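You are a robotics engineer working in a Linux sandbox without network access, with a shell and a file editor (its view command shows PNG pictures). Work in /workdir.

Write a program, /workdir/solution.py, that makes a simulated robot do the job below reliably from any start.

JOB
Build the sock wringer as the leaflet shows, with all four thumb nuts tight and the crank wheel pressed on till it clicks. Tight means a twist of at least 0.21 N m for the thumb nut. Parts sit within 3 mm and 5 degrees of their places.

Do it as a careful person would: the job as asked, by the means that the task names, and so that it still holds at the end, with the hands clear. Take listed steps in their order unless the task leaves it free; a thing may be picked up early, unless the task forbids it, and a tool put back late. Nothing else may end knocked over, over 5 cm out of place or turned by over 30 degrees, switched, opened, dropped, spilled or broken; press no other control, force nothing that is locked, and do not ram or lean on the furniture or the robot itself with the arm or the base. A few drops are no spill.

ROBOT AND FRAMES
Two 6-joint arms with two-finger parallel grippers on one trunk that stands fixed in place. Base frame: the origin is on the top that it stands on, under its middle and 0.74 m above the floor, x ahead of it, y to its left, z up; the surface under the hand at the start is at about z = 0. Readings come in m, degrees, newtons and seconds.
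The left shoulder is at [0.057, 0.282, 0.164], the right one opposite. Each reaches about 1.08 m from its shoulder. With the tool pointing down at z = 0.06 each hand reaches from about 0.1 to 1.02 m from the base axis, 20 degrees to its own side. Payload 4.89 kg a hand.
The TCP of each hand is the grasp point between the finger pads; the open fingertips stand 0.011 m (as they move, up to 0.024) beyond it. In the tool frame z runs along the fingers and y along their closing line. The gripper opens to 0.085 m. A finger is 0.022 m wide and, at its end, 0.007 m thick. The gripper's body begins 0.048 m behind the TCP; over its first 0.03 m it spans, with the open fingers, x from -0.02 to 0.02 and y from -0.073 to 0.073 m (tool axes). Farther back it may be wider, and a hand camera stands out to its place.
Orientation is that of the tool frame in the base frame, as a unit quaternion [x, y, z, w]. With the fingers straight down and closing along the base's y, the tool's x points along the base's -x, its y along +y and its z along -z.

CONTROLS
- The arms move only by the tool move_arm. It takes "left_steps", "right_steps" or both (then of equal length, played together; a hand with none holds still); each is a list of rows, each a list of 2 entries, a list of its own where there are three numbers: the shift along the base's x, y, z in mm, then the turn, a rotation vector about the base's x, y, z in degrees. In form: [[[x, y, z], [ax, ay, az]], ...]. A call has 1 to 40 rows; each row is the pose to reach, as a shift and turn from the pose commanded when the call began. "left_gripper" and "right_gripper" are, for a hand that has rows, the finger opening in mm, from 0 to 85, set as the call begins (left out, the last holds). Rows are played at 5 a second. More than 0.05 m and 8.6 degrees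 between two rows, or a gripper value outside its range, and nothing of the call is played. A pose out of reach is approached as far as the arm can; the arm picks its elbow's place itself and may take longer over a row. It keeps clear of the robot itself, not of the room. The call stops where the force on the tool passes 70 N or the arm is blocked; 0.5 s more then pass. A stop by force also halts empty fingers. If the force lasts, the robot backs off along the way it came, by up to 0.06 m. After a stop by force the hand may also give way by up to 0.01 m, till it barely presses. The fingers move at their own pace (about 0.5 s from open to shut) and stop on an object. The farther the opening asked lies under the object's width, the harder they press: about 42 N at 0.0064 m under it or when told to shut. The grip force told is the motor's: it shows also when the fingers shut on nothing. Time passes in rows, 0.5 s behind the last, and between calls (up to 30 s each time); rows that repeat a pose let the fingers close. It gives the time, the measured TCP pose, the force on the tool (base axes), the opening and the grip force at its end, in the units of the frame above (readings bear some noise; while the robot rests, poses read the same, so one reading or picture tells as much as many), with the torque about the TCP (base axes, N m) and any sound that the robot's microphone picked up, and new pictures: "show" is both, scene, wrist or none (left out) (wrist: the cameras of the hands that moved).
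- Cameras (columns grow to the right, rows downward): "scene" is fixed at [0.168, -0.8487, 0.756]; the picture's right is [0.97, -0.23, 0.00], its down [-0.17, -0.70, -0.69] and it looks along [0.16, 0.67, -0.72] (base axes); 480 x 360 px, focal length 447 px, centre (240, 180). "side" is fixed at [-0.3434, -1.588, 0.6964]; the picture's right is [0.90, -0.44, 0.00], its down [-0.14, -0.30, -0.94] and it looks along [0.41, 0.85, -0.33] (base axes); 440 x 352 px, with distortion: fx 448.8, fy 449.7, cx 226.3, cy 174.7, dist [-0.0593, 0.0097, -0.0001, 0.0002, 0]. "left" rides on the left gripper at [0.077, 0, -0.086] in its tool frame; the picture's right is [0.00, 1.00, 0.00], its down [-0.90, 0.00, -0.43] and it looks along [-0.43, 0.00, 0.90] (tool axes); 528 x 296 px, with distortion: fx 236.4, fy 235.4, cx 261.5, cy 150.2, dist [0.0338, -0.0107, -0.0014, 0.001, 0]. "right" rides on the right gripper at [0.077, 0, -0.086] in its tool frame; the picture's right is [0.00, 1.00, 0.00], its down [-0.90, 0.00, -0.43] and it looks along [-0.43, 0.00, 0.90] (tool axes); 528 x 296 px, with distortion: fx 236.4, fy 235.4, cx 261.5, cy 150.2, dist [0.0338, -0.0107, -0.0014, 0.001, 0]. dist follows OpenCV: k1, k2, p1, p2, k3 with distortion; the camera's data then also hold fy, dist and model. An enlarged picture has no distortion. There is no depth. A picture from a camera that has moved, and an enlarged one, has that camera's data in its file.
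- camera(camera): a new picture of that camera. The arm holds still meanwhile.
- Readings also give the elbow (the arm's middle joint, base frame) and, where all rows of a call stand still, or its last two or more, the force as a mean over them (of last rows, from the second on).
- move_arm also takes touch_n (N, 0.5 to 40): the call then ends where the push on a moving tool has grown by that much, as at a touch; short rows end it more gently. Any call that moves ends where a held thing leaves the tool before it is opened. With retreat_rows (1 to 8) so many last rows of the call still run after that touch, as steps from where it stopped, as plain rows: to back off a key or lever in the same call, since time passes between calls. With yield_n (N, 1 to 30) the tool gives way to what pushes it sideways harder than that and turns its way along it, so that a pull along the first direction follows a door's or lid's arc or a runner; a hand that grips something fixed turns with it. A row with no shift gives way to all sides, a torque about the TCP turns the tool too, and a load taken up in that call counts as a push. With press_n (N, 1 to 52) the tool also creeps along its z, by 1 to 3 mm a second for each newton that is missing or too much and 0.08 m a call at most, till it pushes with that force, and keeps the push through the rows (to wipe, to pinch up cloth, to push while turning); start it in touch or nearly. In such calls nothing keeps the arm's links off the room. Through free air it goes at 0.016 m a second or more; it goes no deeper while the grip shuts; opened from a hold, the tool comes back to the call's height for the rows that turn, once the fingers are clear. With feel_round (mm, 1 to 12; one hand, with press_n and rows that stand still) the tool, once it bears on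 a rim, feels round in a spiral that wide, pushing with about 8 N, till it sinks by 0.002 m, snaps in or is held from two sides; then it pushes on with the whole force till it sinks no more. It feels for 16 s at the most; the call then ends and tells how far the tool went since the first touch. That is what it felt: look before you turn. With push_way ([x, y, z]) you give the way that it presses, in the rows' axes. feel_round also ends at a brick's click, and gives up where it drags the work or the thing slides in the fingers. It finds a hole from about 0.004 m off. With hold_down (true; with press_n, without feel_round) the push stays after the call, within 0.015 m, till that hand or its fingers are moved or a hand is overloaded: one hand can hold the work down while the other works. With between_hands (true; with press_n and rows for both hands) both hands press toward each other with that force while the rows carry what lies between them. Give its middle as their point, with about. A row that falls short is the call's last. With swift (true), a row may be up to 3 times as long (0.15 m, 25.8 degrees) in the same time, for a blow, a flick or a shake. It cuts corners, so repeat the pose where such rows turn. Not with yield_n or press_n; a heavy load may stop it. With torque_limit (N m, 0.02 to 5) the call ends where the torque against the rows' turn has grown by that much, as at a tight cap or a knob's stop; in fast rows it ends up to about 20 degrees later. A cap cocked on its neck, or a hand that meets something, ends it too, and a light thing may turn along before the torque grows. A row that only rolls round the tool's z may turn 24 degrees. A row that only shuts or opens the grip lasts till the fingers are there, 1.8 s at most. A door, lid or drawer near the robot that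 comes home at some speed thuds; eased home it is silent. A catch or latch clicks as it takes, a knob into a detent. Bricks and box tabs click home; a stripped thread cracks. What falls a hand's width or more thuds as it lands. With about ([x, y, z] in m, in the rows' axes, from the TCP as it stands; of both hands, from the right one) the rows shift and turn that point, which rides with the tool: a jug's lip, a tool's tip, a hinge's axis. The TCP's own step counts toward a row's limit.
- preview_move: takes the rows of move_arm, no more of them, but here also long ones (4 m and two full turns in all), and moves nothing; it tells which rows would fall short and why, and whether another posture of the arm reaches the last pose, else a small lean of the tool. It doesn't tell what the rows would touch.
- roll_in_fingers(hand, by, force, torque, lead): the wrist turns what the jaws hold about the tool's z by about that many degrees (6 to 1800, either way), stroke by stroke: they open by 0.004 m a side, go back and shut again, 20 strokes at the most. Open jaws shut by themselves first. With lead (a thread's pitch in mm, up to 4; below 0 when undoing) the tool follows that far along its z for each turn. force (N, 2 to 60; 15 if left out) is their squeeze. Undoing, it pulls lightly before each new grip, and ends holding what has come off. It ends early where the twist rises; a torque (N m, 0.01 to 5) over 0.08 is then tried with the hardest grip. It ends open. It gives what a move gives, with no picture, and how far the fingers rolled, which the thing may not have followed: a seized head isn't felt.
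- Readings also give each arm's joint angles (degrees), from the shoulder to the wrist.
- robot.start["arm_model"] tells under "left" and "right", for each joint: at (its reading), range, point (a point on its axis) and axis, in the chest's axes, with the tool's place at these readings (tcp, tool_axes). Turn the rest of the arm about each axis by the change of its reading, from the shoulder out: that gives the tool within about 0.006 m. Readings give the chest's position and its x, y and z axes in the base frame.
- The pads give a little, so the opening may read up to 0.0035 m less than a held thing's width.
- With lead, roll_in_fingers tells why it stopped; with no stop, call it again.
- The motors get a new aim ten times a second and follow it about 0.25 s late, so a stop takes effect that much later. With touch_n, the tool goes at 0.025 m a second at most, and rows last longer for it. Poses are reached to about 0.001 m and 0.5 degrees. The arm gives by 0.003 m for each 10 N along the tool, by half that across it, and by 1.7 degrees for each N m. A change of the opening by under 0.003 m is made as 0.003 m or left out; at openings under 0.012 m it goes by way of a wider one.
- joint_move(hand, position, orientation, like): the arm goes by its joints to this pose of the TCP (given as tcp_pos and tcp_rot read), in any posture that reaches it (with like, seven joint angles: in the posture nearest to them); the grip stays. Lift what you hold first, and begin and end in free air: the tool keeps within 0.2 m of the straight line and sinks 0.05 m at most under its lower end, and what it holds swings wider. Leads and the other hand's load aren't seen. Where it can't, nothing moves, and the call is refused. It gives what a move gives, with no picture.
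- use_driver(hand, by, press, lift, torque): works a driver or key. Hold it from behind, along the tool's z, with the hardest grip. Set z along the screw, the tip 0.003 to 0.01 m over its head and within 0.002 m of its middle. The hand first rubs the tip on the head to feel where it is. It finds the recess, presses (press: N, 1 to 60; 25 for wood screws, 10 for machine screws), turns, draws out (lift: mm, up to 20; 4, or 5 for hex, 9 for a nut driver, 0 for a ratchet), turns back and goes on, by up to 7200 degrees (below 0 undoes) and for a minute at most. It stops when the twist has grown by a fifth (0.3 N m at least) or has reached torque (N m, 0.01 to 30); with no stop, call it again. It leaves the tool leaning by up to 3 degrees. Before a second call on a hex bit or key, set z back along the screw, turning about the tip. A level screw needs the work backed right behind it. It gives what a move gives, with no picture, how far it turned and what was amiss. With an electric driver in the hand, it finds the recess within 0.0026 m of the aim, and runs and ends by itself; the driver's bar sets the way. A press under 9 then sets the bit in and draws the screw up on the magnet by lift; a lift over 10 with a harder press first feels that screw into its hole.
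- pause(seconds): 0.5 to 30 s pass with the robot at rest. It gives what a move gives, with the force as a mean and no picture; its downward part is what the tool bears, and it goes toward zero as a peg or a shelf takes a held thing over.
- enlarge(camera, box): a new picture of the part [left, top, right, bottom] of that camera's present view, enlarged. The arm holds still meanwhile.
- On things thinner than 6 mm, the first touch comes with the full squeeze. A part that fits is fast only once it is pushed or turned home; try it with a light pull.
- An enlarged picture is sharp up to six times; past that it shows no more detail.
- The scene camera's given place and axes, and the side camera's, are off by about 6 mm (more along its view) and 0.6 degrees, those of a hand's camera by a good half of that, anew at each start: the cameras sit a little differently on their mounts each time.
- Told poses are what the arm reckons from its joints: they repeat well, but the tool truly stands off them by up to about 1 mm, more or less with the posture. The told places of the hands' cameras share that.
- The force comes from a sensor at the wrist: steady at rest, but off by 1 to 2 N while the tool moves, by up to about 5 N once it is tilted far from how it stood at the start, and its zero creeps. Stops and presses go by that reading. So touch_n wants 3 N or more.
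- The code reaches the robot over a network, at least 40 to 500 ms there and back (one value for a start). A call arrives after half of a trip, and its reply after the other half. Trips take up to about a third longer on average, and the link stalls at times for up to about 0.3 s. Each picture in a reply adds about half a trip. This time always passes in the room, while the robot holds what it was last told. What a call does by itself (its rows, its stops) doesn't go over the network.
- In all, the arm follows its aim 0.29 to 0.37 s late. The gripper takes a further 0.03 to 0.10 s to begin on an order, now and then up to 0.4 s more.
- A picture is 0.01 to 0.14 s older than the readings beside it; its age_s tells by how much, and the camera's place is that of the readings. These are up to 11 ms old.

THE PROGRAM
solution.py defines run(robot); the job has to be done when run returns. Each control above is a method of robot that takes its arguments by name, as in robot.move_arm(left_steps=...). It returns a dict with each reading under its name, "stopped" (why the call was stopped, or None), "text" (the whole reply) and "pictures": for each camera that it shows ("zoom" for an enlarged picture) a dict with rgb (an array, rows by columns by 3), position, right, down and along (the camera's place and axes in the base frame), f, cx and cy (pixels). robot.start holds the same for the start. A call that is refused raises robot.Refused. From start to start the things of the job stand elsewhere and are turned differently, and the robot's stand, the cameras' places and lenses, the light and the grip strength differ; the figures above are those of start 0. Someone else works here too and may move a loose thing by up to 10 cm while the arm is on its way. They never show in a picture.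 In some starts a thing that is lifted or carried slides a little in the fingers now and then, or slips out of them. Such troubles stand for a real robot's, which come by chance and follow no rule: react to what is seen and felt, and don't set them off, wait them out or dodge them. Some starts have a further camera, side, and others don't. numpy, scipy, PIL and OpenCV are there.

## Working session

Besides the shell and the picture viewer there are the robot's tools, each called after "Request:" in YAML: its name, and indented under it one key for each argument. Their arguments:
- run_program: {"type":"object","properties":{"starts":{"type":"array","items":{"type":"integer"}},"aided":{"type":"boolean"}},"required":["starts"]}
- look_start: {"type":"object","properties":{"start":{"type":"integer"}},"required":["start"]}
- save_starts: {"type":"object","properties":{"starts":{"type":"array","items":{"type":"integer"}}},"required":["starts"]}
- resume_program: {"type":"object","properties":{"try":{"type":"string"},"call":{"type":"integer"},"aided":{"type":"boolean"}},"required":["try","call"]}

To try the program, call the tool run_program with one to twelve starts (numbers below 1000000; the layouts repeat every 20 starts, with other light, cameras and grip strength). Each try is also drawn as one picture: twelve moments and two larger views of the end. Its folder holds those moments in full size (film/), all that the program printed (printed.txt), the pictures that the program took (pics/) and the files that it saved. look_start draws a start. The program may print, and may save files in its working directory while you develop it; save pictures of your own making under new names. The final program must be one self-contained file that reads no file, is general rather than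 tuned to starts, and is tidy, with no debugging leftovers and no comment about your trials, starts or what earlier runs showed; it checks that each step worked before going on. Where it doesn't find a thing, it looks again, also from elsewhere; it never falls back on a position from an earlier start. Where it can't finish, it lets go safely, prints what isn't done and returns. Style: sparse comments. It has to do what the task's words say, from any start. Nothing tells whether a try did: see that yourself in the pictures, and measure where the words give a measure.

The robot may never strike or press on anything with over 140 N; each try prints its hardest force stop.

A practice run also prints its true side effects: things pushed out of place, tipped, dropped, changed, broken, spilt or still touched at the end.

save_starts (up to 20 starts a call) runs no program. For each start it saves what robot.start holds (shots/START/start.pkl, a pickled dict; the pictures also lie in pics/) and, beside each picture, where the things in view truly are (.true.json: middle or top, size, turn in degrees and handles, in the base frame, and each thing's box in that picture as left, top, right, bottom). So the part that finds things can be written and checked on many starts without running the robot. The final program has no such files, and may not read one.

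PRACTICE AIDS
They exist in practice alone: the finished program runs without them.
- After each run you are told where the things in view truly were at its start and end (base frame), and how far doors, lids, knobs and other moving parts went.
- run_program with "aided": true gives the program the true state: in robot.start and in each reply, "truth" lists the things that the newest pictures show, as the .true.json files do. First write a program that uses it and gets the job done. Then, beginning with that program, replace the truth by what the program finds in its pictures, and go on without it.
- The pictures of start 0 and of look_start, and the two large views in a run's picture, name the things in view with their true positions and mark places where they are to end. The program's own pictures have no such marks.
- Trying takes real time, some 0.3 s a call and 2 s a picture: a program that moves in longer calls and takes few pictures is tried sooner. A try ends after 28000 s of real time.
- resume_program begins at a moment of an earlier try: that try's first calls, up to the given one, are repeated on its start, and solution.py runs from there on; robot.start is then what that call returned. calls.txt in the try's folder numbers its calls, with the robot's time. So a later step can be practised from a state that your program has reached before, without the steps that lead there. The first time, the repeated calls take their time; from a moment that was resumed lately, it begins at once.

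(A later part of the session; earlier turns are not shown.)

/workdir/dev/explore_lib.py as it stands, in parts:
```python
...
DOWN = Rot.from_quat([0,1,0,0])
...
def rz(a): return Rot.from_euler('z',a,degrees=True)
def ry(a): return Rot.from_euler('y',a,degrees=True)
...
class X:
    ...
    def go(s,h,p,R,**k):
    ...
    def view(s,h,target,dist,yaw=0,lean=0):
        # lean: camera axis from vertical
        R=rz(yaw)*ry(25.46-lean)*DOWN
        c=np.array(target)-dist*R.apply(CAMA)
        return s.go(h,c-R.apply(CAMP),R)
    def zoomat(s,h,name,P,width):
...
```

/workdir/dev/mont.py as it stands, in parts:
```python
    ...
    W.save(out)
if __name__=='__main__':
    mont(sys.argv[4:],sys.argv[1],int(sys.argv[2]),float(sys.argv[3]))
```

Request:
run_program:
  starts: [16,17,18,19]
  aided: true

```text
start 16: the program ran to its end; ended at 25 s after 37 calls; force stops 0; side effects: none; picture: runs/008_start16/film.png
truly, at the start (base frame, m): wringer base middle [0.345, -0.13, 0.069], turned -90.0 degrees; bearing block middle [0.336, 0.203, 0.027], turned 104.0 degrees; rubber spring middle [0.437, 0.041, 0.016], turned 59.0 degrees; bearing block middle [0.342, 0.0, 0.009], turned 100.0 degrees; rubber spring middle [0.418, 0.142, 0.016], turned -115.0 degrees; bearing block middle [0.508, 0.193, 0.025], turned 110.0 degrees; rubber spring middle [0.446, 0.298, 0.008], turned -172.0 degrees; bearing block middle [0.445, 0.074, 0.027], turned -90.0 degrees; rubber spring middle [0.478, 0.037, 0.016], turned 62.0 degrees; keeper plate middle [0.358, 0.289, 0.012], turned 153.0 degrees; keeper plate middle [0.345, 0.095, 0.013], turned 0.0 degrees; lower roller middle [0.222, -0.425, 0.026], turned -180.0 degrees; drive roller middle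 [0.29, -0.433, 0.026], turned -180.0 degrees; top bridge middle [0.378, -0.425, 0.019], turned -90.0 degrees; drip tray middle [0.507, -0.44, 0.013], turned 102.0 degrees; thumb nut middle [0.223, 0.245, 0.016], turned -90.0 degrees
truly, at the end (base frame, m): wringer base middle [0.345, -0.13, 0.069], turned -90.0 degrees; bearing block middle [0.336, 0.203, 0.027], turned 104.0 degrees; rubber spring middle [0.437, 0.041, 0.016], turned 59.0 degrees; bearing block middle [0.342, 0.0, 0.009], turned 100.0 degrees; rubber spring middle [0.418, 0.142, 0.016], turned -115.0 degrees; bearing block middle [0.508, 0.193, 0.025], turned 110.0 degrees; rubber spring middle [0.446, 0.298, 0.008], turned -172.0 degrees; bearing block middle [0.445, 0.074, 0.027], turned -90.0 degrees; rubber spring middle [0.478, 0.037, 0.016], turned 62.0 degrees; keeper plate middle [0.358, 0.289, 0.012], turned 153.0 degrees; keeper plate middle [0.345, 0.095, 0.013], turned 0.0 degrees; lower roller middle [0.222, -0.425, 0.026], turned -180.0 degrees; drive roller middle [0.29, -0.433, 0.026], turned -180.0 degrees; top bridge middle [0.378, -0.425, 0.019], turned -90.0 degrees; drip tray middle [0.507, -0.44, 0.013], turned 102.0 degrees; thumb nut middle [0.223, 0.245, 0.016], turned -90.0 degrees
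real 34.75293707847595

start 17: the program ran to its end; ended at 32 s after 37 calls; force stops 0; side effects: none; picture: runs/008_start17/film.png
truly, at the start (base frame, m): wringer base middle [0.345, -0.13, 0.069], turned -90.0 degrees; bearing block middle [0.445, 0.236, 0.027], turned -90.0 degrees; rubber spring middle [0.262, 0.245, 0.016], turned -49.0 degrees; bearing block middle [0.466, 0.294, 0.024], turned 114.0 degrees; rubber spring middle [0.318, 0.243, 0.016], turned 51.0 degrees; bearing block middle [0.445, 0.128, 0.027], turned -90.0 degrees; rubber spring middle [0.493, 0.035, 0.016], turned -27.0 degrees; bearing block middle [0.445, 0.074, 0.027], turned -90.0 degrees; rubber spring middle [0.372, 0.245, 0.016], turned 0.0 degrees; keeper plate middle [0.348, 0.19, 0.013], turned -95.0 degrees; keeper plate middle [0.345, 0.095, 0.013], turned 0.0 degrees; lower roller middle [0.222, -0.425, 0.026], turned 180.0 degrees; drive roller middle [0.29, -0.433, 0.026], turned 180.0 degrees; top bridge middle [0.378, -0.425, 0.019], turned -90.0 degrees; drip tray middle [0.477, -0.385, 0.013], turned -90.0 degrees; thumb nut middle [0.223, 0.245, 0.016], turned -90.0 degrees
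truly, at the end (base frame, m): wringer base middle [0.345, -0.13, 0.069], turned -90.0 degrees; bearing block middle [0.445, 0.236, 0.027], turned -90.0 degrees; rubber spring middle [0.262, 0.245, 0.016], turned -49.0 degrees; bearing block middle [0.466, 0.294, 0.024], turned 114.0 degrees; rubber spring middle [0.318, 0.243, 0.016], turned 51.0 degrees; bearing block middle [0.445, 0.128, 0.027], turned -90.0 degrees; rubber spring middle [0.493, 0.035, 0.016], turned -27.0 degrees; bearing block middle [0.445, 0.074, 0.027], turned -90.0 degrees; rubber spring middle [0.372, 0.245, 0.016], turned 0.0 degrees; keeper plate middle [0.348, 0.19, 0.013], turned -95.0 degrees; keeper plate middle [0.345, 0.095, 0.013], turned 0.0 degrees; lower roller middle [0.222, -0.425, 0.026], turned 180.0 degrees; drive roller middle [0.29, -0.433, 0.026], turned 180.0 degrees; top bridge middle [0.378, -0.425, 0.019], turned -90.0 degrees; drip tray middle [0.477, -0.385, 0.013], turned -90.0 degrees; thumb nut middle [0.223, 0.245, 0.016], turned -90.0 degrees
real 40.45575666427612

start 18: the program ran to its end; ended at 23 s after 37 calls; force stops 0; side effects: none; picture: runs/008_start18/film.png
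truly, at the start (base frame, m): wringer base middle [0.344, -0.135, 0.069], turned -86.0 degrees; bearing block middle [0.445, 0.236, 0.027], turned -90.0 degrees; rubber spring middle [0.291, 0.291, 0.011], turned 101.0 degrees; bearing block middle [0.462, 0.182, 0.027], turned -107.0 degrees; rubber spring middle [0.369, 0.294, 0.008], turned -178.0 degrees; bearing block middle [0.445, 0.128, 0.027], turned -90.0 degrees; rubber spring middle [0.31, 0.213, 0.016], turned -151.0 degrees; bearing block middle [0.429, 0.054, 0.027], turned -55.0 degrees; rubber spring middle [0.304, 0.175, 0.016], turned 131.0 degrees; keeper plate middle [0.345, 0.215, 0.013], turned 0.0 degrees; keeper plate middle [0.345, 0.095, 0.013], turned 0.0 degrees; lower roller middle [0.222, -0.425, 0.026], turned 180.0 degrees; drive roller middle [0.29, -0.433, 0.026], turned 180.0 degrees; top bridge middle [0.378, -0.425, 0.019], turned -90.0 degrees; drip tray middle [0.477, -0.385, 0.013], turned -90.0 degrees; thumb nut middle [0.223, 0.245, 0.016], turned -90.0 degrees
truly, at the end (base frame, m): wringer base middle [0.344, -0.135, 0.069], turned -86.0 degrees; bearing block middle [0.445, 0.236, 0.027], turned -90.0 degrees; rubber spring middle [0.291, 0.291, 0.011], turned 101.0 degrees; bearing block middle [0.462, 0.182, 0.027], turned -107.0 degrees; rubber spring middle [0.369, 0.294, 0.008], turned -178.0 degrees; bearing block middle [0.445, 0.128, 0.027], turned -90.0 degrees; rubber spring middle [0.31, 0.213, 0.016], turned -151.0 degrees; bearing block middle [0.429, 0.054, 0.027], turned -55.0 degrees; rubber spring middle [0.304, 0.175, 0.016], turned 131.0 degrees; keeper plate middle [0.345, 0.215, 0.013], turned 0.0 degrees; keeper plate middle [0.345, 0.095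, 0.013], turned 0.0 degrees; lower roller middle [0.222, -0.425, 0.026], turned 180.0 degrees; drive roller middle [0.29, -0.433, 0.026], turned 180.0 degrees; top bridge middle [0.378, -0.425, 0.019], turned -90.0 degrees; drip tray middle [0.477, -0.385, 0.013], turned -90.0 degrees; thumb nut middle [0.223, 0.245, 0.016], turned -90.0 degrees
real 32.94107103347778

start 19: the program ran to its end; ended at 28 s after 37 calls; force stops 0; side effects: none; picture: runs/008_start19/film.png
truly, at the start (base frame, m): wringer base middle [0.345, -0.038, 0.069], turned -93.0 degrees; bearing block middle [0.489, 0.362, 0.027], turned -140.0 degrees; rubber spring middle [0.274, 0.376, 0.016], turned -28.0 degrees; bearing block middle [0.38, 0.272, 0.027], turned 178.0 degrees; rubber spring middle [0.432, 0.134, 0.016], turned 136.0 degrees; bearing block middle [0.445, 0.228, 0.027], turned -90.0 degrees; rubber spring middle [0.329, 0.265, 0.016], turned -20.0 degrees; bearing block middle [0.445, 0.174, 0.027], turned -90.0 degrees; rubber spring middle [0.274, 0.339, 0.016], turned 116.0 degrees; keeper plate middle [0.391, 0.345, 0.013], turned -102.0 degrees; keeper plate middle [0.345, 0.195, 0.013], turned 0.0 degrees; lower roller middle [0.222, -0.325, 0.026], turned -180.0 degrees; drive roller middle [0.29, -0.333, 0.026], turned -180.0 degrees; top bridge middle [0.378, -0.303, 0.019], turned -90.0 degrees; drip tray middle [0.501, -0.333, 0.013], turned 110.0 degrees; thumb nut middle [0.171, 0.371, 0.008], turned -169.0 degrees
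truly, at the end (base frame, m): wringer base middle [0.345, -0.038, 0.069], turned -93.0 degrees; bearing block middle [0.489, 0.362, 0.027], turned -140.0 degrees; rubber spring middle [0.274, 0.376, 0.016], turned -28.0 degrees; bearing block middle [0.38, 0.272, 0.027], turned 178.0 degrees; rubber spring middle [0.432, 0.134, 0.016], turned 136.0 degrees; bearing block middle [0.445, 0.228, 0.027], turned -90.0 degrees; rubber spring middle [0.329, 0.265, 0.016], turned -20.0 degrees; bearing block middle [0.445, 0.174, 0.027], turned -90.0 degrees; rubber spring middle [0.274, 0.339, 0.016], turned 116.0 degrees; keeper plate middle [0.391, 0.345, 0.013], turned -102.0 degrees; keeper plate middle [0.345, 0.195, 0.013], turned 0.0 degrees; lower roller middle [0.222, -0.325, 0.026], turned -180.0 degrees; drive roller middle [0.29, -0.333, 0.026], turned -180.0 degrees; top bridge middle [0.378, -0.303, 0.019], turned -90.0 degrees; drip tray middle [0.501, -0.333, 0.013], turned 110.0 degrees; thumb nut middle [0.171, 0.371, 0.008], turned -169.0 degrees
real 35.29751014709473
```

```bash
cd /workdir; ls -la --time-style=full-iso runs/*/survey.pkl | awk '{print $7,$9}'; mkdir -p data; for f in runs/*/survey.pkl; do s=$(echo $f | sed 's/.*start\([0-9]*\).*/\1/'); cp $f data/survey$s.pkl; done
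python3 - <<'E'
import pickle,numpy as np,cv2
from PIL import Image
for s in range(20):
    d=pickle.load(open(f'data/survey{s}.pkl','rb'))
    seen={}
    for z in d['views']:
        T=z['truth']
        if isinstance(T,dict): T=T.get('things',T)
        for t in T: seen[(t['name'],tuple(t['centre']))]=t
    print(s,len(seen),[(t['name'][:5],t['centre'],t['tilt']) for k,t in sorted(seen.items()) if 'nut' in k[0] or 'crank' in k[0]])
E
```

```text
23:12:16.390646840 runs/006_start0/survey.pkl
23:12:11.530646662 runs/006_start1/survey.pkl
23:12:08.110646537 runs/006_start2/survey.pkl
23:12:11.550646663 runs/006_start3/survey.pkl
23:13:48.350650201 runs/007_start10/survey.pkl
23:14:20.918651392 runs/007_start11/survey.pkl
23:15:13.062653297 runs/007_start12/survey.pkl
23:13:36.274649760 runs/007_start13/survey.pkl
23:13:41.922649966 runs/007_start14/survey.pkl
23:15:01.370652870 runs/007_start15/survey.pkl
23:14:35.238651915 runs/007_start4/survey.pkl
23:13:41.538649952 runs/007_start5/survey.pkl
23:14:57.322652722 runs/007_start6/survey.pkl
23:14:57.334652722 runs/007_start7/survey.pkl
23:14:13.358651115 runs/007_start8/survey.pkl
23:14:21.230651403 runs/007_start9/survey.pkl
23:16:29.802656102 runs/008_start16/survey.pkl
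23:16:35.438656308 runs/008_start17/survey.pkl
23:16:28.054656038 runs/008_start18/survey.pkl
23:16:28.394656051 runs/008_start19/survey.pkl
0 16 [('thumb', [0.223, 0.245, 0.016], 0)]
1 16 [('thumb', [0.05, 0.129, 0.008], 0)]
2 16 [('thumb', [0.228, 0.356, 0.016], 0)]
3 16 [('thumb', [0.223, 0.245, 0.016], 0)]
4 16 [('thumb', [0.187, 0.355, 0.011], 36)]
5 16 [('thumb', [0.049, 0.215, 0.008], 0)]
6 16 [('thumb', [0.125, 0.284, 0.008], 0)]
7 16 [('thumb', [0.234, 0.232, 0.016], 0)]
8 16 [('thumb', [0.241, 0.287, 0.016], 0)]
9 16 [('thumb', [0.189, 0.379, 0.012], 44)]
10 16 [('thumb', [0.226, 0.279, 0.016], 0)]
11 16 [('thumb', [0.161, 0.275, 0.008], 0)]
12 16 [('thumb', [0.223, 0.395, 0.016], 0)]
13 16 [('thumb', [0.155, 0.265, 0.008], 0)]
14 16 [('thumb', [0.236, 0.366, 0.016], 0)]
15 16 [('thumb', [0.064, 0.25, 0.008], 0)]
16 16 [('thumb', [0.223, 0.245, 0.016], 0)]
17 16 [('thumb', [0.223, 0.245, 0.016], 0)]
18 16 [('thumb', [0.223, 0.245, 0.016], 0)]
19 16 [('thumb', [0.171, 0.371, 0.008], 0)]
```

```bash
cd /workdir; cat > dev/mosaic.py <<'E'
import pickle,numpy as np,cv2,sys
from PIL import Image
def mosaic(views,res=0.0016,z0=0.012):
    X,Y=np.meshgrid(np.arange(0.66,-0.04,-res),np.arange(0.56,-0.70,-res),indexing='ij')
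    out=np.zeros(X.shape+(3,),'u1');best=np.full(X.shape,9.)
    for z in views:
        P=np.stack([X,Y,X*0+z0],-1)-z['position']
        d=P@z['along'];u=z['cx']+z['f']*(P@z['right'])/d;v=z['cy']+z['f']*(P@z['down'])/d
        ok=(u>0)&(u<527)&(v>0)&(v<295)&(d>0)
        c=np.hypot(P[...,0],P[...,1]*0.7)+((P@z['down'])/d>0.1)*0.3
        m=ok&(c<best)
        im=cv2.remap(z['rgb'],u.astype('f4'),v.astype('f4'),cv2.INTER_AREA)
        out[m]=im[m];best[m]=c[m]
    return out
if __name__=='__main__':
  for g in range(2):
    ims=[]
    for s in range(g*10,g*10+10):
        im=mosaic(pickle.load(open(f'data/survey{s}.pkl','rb'))['views'],0.0019)
        cv2.putText(im,str(s),(5,20),0,0.7,(255,255,0),2); ims.append(im)
    ims+=[ims[0]*0]*2
    Image.fromarray(np.vstack([np.hstack(ims[i:i+3]) for i in range(0,12,3)])).save(f'pics/m{g}.png')
E
python3 dev/mosaic.py
```

```text
(no output)
```

View /workdir/pics/m0.png

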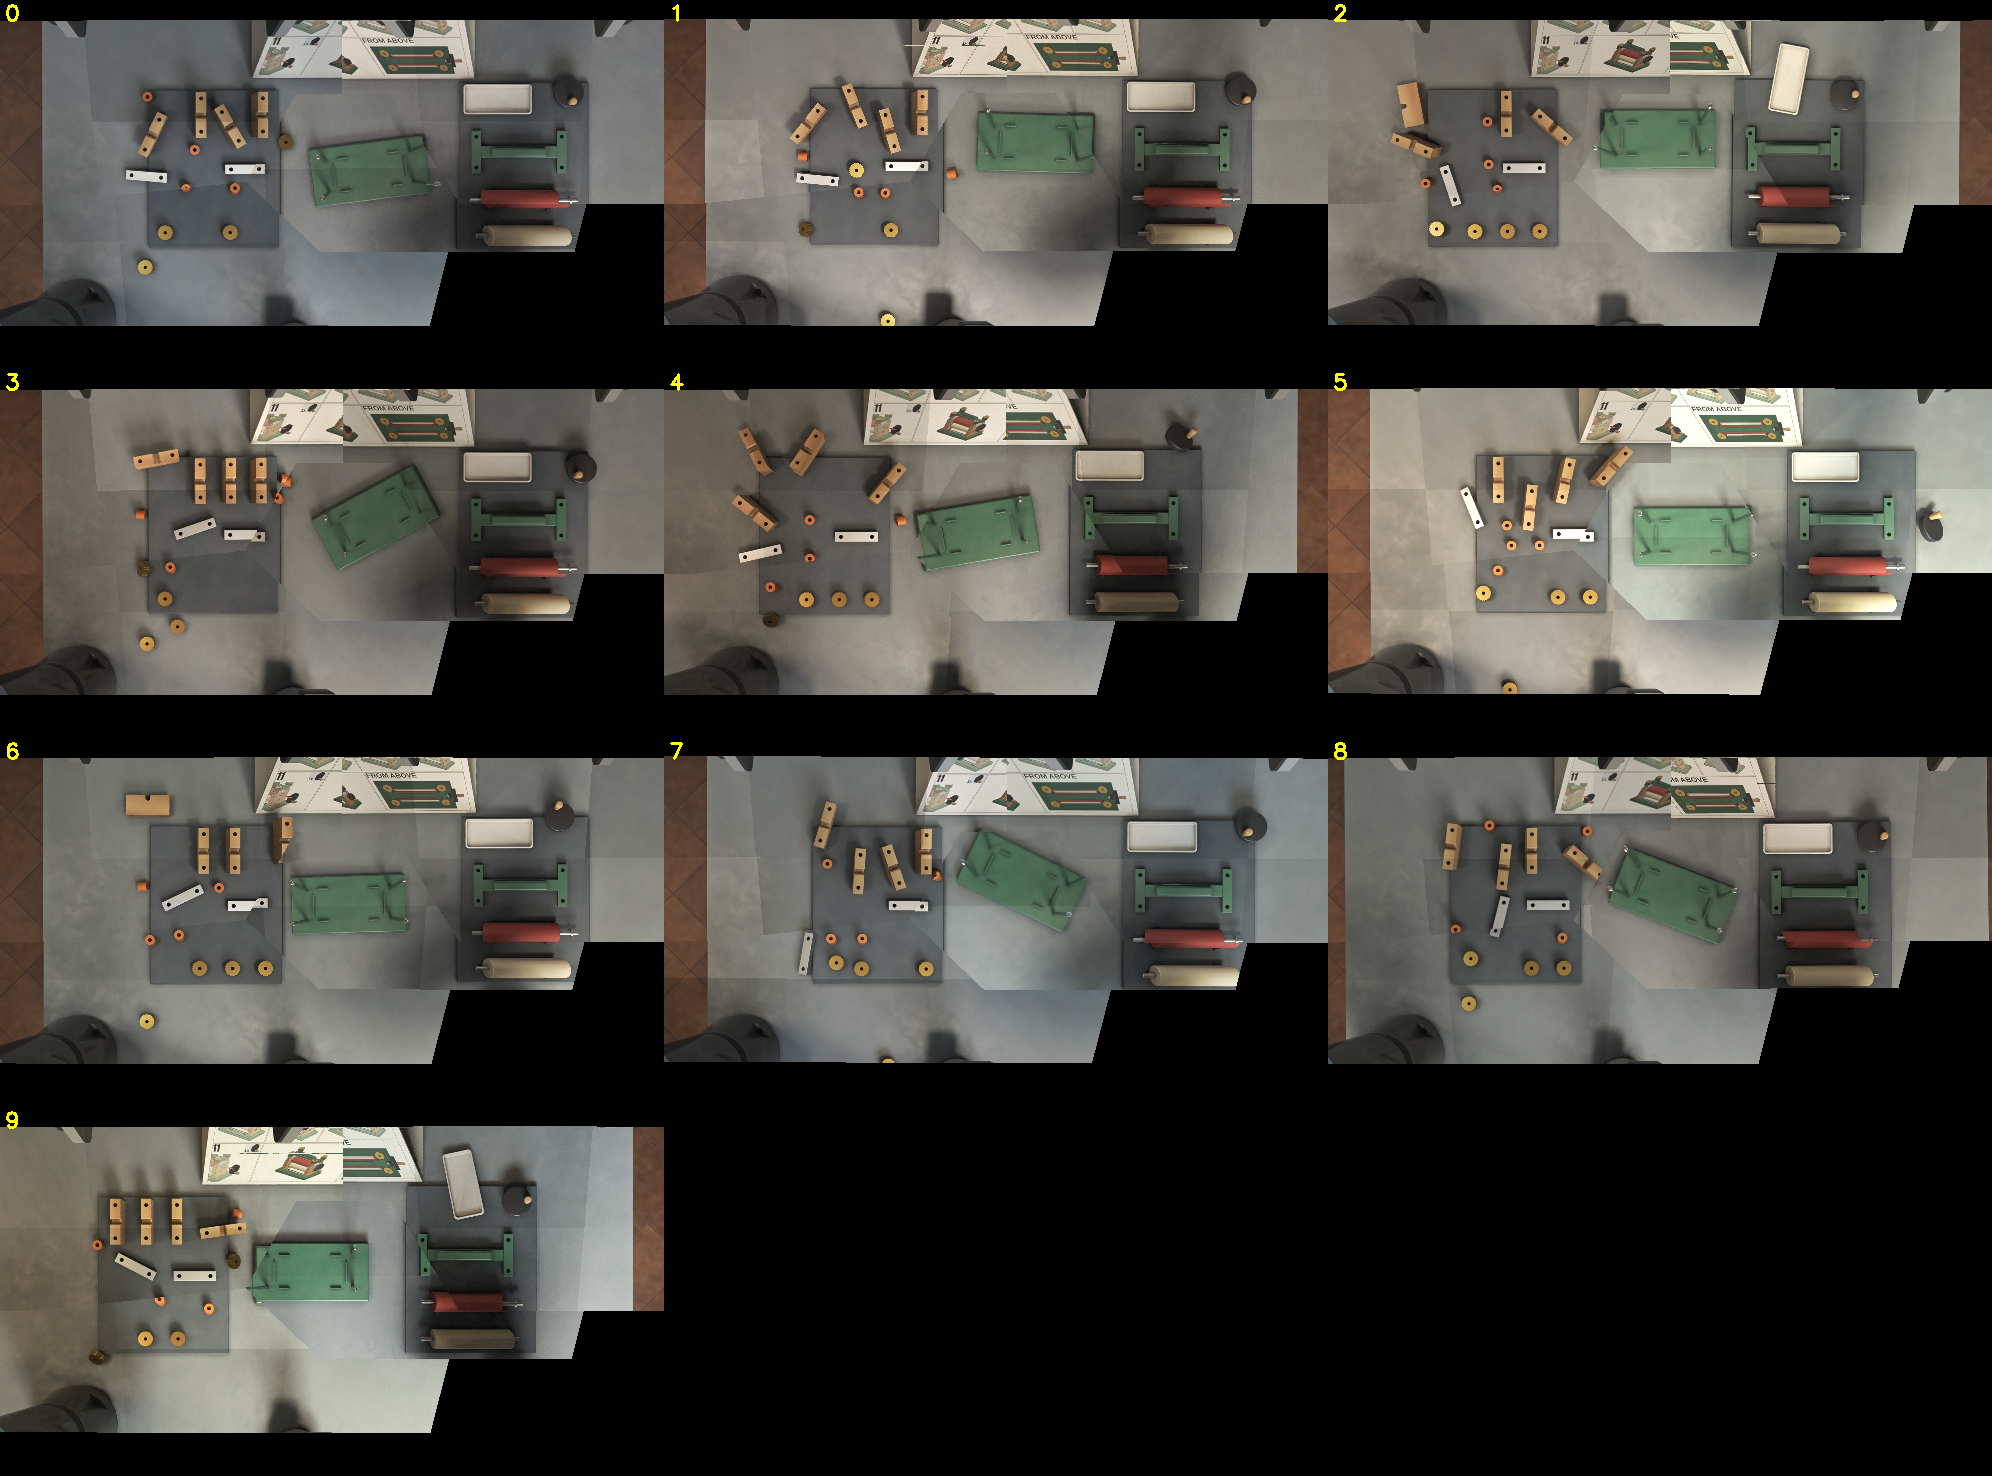

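View /workdir/pics/m1.png

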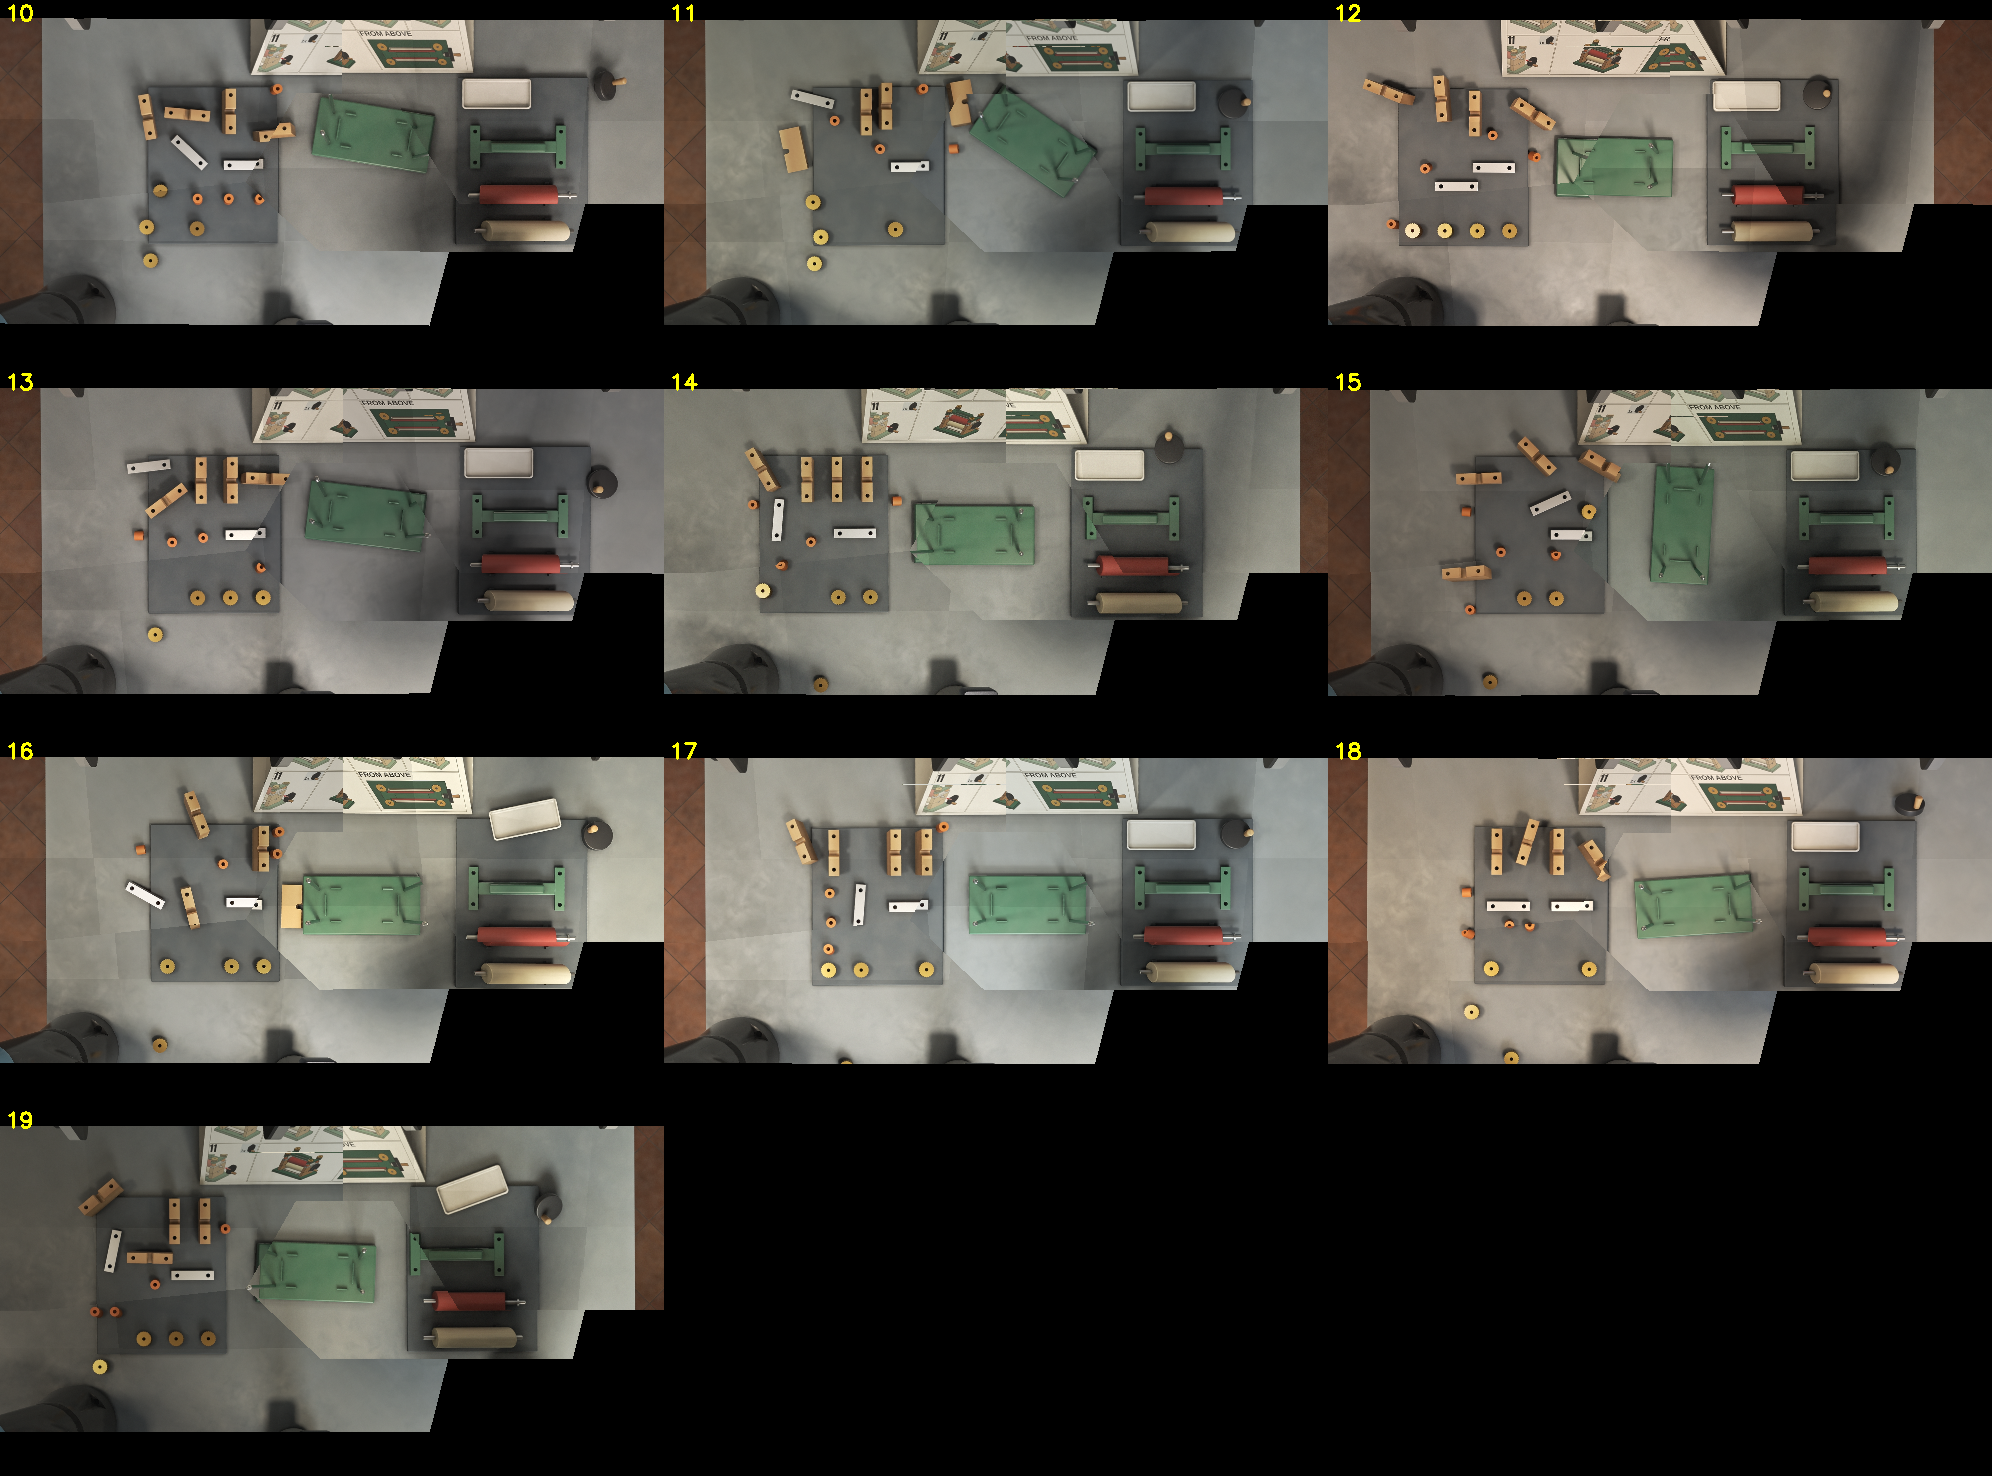

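```bash
cd /workdir
cat dev/explore_lib.py > solution.py; cat >> solution.py <<'E'
def run(robot):
    x=X(robot)
    x.go('left',[0.45,0.45,0.32],DOWN)
    B=np.array([0.34,-0.141,0.012])
    x.go('right',[0.36,-0.19,0.33],DOWN)
    i=0
    for yaw,lean,dist in [(7,0,0.33),(7,35,0.33),(-83,15,0.33),(-143,15,0.33),(-83,40,0.33),(7,20,0.36),(97,15,0.33),(97,40,0.33),(157,15,0.34)]:
        x.view('right',B,dist,yaw,lean); x.view('right',B,dist,yaw,lean)
        x.zoomat('right','cal%d'%i,B,0.34 if abs(yaw)<20 else 0.46); i+=1
    x.go('right',[0.36,-0.19,0.33],rz(80)*DOWN)
    # part views
    def two(name,P,w,views):
        for k,(yaw,lean,dist) in enumerate(views):
            x.view('right',P,dist,yaw,lean); x.view('right',P,dist,yaw,lean)
            x.zoomat('right','%s_%d'%(name,k),P,w)
    x.go('right',[0.36,-0.3,0.3],DOWN)
    two('crank',[0.487,-0.515,0.028],0.13,[(0,10,0.22),(0,60,0.22),(45,78,0.3),(90,50,0.22)])
    x.go('right',[0.4,-0.45,0.2],DOWN)
    two('bridge',[0.378,-0.425,0.019],0.23,[(0,10,0.22),(0,50,0.22),(80,40,0.25)])
    two('drive',[0.29,-0.433,0.026],0.23,[(0,10,0.22),(40,30,0.22)])
    two('tray',[0.477,-0.385,0.013],0.17,[(0,10,0.22),(0,60,0.22)])
    x.go('right',[0.36,-0.3,0.3],DOWN)
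    x.view('right',B,0.3,7,55);x.view('right',B,0.3,7,55)
    x.zoomat('right','rib0',B+[0,-0.06,0],0.13)
    x.zoomat('right','rib1',B+[-0.04,0.08,0],0.13)
    x.zoomat('right','rib2',B+[-0.02,-0.08,0.115],0.07)
    x.go('right',[0.36,-0.3,0.3],DOWN)
    # leaflet
    x.go('right',[0.36,-0.14,0.42],DOWN);x.go('right',[0.36,-0.14,0.42],DOWN)
    x.zoomat('right','leaf0',[0.55,-0.14,0.1],1.0)
    x.go('right',[0.45,-0.55,0.3],rz(60)*ry(-25)*DOWN);x.go('right',[0.45,-0.55,0.3],rz(60)*ry(-25)*DOWN)
    x.zoomat('right','leaf1',[0.6,-0.25,0.1],0.8)
    x.go('right',[0.42,-0.6,0.2],DOWN)
    for o in (85,40,0):
        x.go('right',[0.40,-0.62,0.045],DOWN,right_gripper=o)
        x.go('right',[0.40,-0.62,0.045],DOWN)
        r=robot.move_arm(right_steps=[[[0,0,-2*(k+1)],[0,0,0]] for k in range(22)],touch_n=4)
        print(o,r['stopped'],r['right_tcp_pos'],r['right_wrist_force'])
        r=robot.pause(seconds=0.5); print(r['right_tcp_pos'],r['right_wrist_force'])
        x.cmd['right']=(np.array(r['right_tcp_pos']),DOWN)
    x.go('right',[0.40,-0.62,0.1],DOWN)
E
```

```text
(no output)
```

Request:
run_program:
  starts: [0]

```text
start 0: the program ran to its end; ended at 139 s after 92 calls; force stops 0; side effects: none; picture: runs/009_start0/film.png
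truly, at the start (base frame, m): wringer base middle [0.34, -0.141, 0.069], turned -83.0 degrees; bearing block middle [0.411, 0.268, 0.027], turned 64.0 degrees; rubber spring middle [0.31, 0.208, 0.016], turned 0.0 degrees; bearing block middle [0.445, 0.182, 0.027], turned -90.0 degrees; rubber spring middle [0.305, 0.116, 0.016], turned 79.0 degrees; bearing block middle [0.425, 0.131, 0.027], turned 120.0 degrees; rubber spring middle [0.382, 0.192, 0.016], turned 9.0 degrees; bearing block middle [0.445, 0.074, 0.027], turned -90.0 degrees; rubber spring middle [0.48, 0.279, 0.016], turned -107.0 degrees; keeper plate middle [0.332, 0.282, 0.013], turned -2.0 degrees; keeper plate middle [0.345, 0.095, 0.013], turned 0.0 degrees; lower roller middle [0.222, -0.425, 0.026], turned 180.0 degrees; drive roller middle [0.29, -0.433, 0.026], turned 180.0 degrees; top bridge middle [0.378, -0.425, 0.019], turned -90.0 degrees; drip tray middle [0.477, -0.385, 0.013], turned -90.0 degrees; thumb nut middle [0.223, 0.245, 0.016], turned -90.0 degrees
truly, at the end (base frame, m): wringer base middle [0.34, -0.141, 0.069], turned -83.0 degrees; bearing block middle [0.411, 0.268, 0.027], turned 64.0 degrees; rubber spring middle [0.31, 0.208, 0.016], turned 0.0 degrees; bearing block middle [0.445, 0.182, 0.027], turned -90.0 degrees; rubber spring middle [0.305, 0.116, 0.016], turned 79.0 degrees; bearing block middle [0.425, 0.131, 0.027], turned 120.0 degrees; rubber spring middle [0.382, 0.192, 0.016], turned 9.0 degrees; bearing block middle [0.445, 0.074, 0.027], turned -90.0 degrees; rubber spring middle [0.48, 0.279, 0.016], turned -107.0 degrees; keeper plate middle [0.332, 0.282, 0.013], turned -2.0 degrees; keeper plate middle [0.345, 0.095, 0.013], turned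 0.0 degrees; lower roller middle [0.222, -0.425, 0.026], turned 180.0 degrees; drive roller middle [0.29, -0.433, 0.026], turned 180.0 degrees; top bridge middle [0.378, -0.425, 0.019], turned -90.0 degrees; drip tray middle [0.477, -0.385, 0.013], turned -90.0 degrees; thumb nut middle [0.223, 0.245, 0.016], turned -90.0 degrees
xes: [[1.0, 0.0, 0.0], [0.0, 1.0, 0.0], [0.0, 0.0, 1.0]]
off 0.014315027069481895 time_s: 116.2
left_tcp_pos: [0.4498, 0.4496, 0.3199]
left_tcp_rot: [0.0, 1.0, 0.0, 0.001]
left_wrist_force: [-0.1, 0.5, -0.6]
left_wrist_torque: [-0.07, -0.03, -0.01]
left_opening: 0.0851
left_grasp_force: 0.0
left_joint angles: [-24.4, -17.1, 0.0, 108.3, 91.3, 89.9, -24.5]
left_elbow: [-0.0511, 0.3618, 0.57]
right_tcp_pos: [0.4138, -0.6198, 0.0488]
right_tcp_rot: [-0.003, 0.998, 0.0, -0.06]
right_wrist_force: [-0.3, 1.0, 0.1]
right_wrist_torque: [-0.13, -0.07, 0.02]
right_opening: 0.0851
right_grasp_force: 0.2
right_joint angles: [-45.6, 6.2, 0.0, 131.2, 132.6, 94.9, -45.7]
right_elbow: [0.0968, -0.448, 0.5869]
right joints allow a turn about the tool's z of: [220.0, -130.0]
chest position: [0.0002, 0.0, 0.1638]
chest axes: [[1.0, 0.0, 0.0], [0.0, 1.0, 0.0], [0.0, 0.0, 1.0]]
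off 0.014288806808127802 time_s: 117.3
left_tcp_pos: [0.4498, 0.4495, 0.3199]
left_tcp_rot: [0.0, 1.0, 0.0, 0.0]
left_wrist_force: [-0.1, 0.4, -0.3]
left_mean force: [-0.14, 0.5, -0.47]
left_wrist_torque: [-0.07, -0.03, -0.01]
left_opening: 0.0851
left_grasp_force: 0.0
left_joint angles: [-24.4, -17.1, 0.0, 108.3, 91.2, 90.0, -24.4]
left_elbow: [-0.0511, 0.3618, 0.57]
right_tcp_pos: [0.4138, -0.6198, 0.0487]
right_tcp_rot: [-0.003, 0.998, 0.0, -0.06]
right_wrist_force: [-0.3, 1.0, 0.3]
right_mean force: [-0.4, 0.86, 0.13]
right_wrist_torque: [-0.13, -0.07, 0.02]
right_opening: 0.0851
right_grasp_force: 0.1
right_joint angles: [-45.6, 6.2, 0.0, 131.3, 132.7, 95.0, -45.7]
right_elbow: [0.0968, -0.448, 0.5869]
right joints allow a turn about the tool's z of: [220.0, -130.0]
chest position: [0.0002, 0.0, 0.1638]
chest axes: [[1.0, 0.0, 0.0], [0.0, 1.0, 0.0], [0.0, 0.0, 1.0]]
85 stopped in row 21 (right hand): the force on the tool changed by as much as was asked; the commanded pose now lies on the row's line, as far along as the tool got [0.4143, -0.62, 0.012] [-1.2, 0.6, 0.5]
[0.4143, -0.6199, 0.012] [-1.1, 1.0, 0.7]
40 stopped in row 13 (right hand): the force on the tool changed by as much as was asked; the commanded pose now lies on the row's line, as far along as the tool got [0.3998, -0.6198, 0.0237] [-0.3, 0.8, 1.0]
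[0.3998, -0.6198, 0.0237] [-0.1, 1.4, 1.0]
0 stopped in row 12 (right hand): the force on the tool changed by as much as was asked; the commanded pose now lies on the row's line, as far along as the tool got [0.3998, -0.6201, 0.025] [-0.8, 0.8, 0.9]
[0.3998, -0.62, 0.025] [-0.9, 0.6, 0.7]
```

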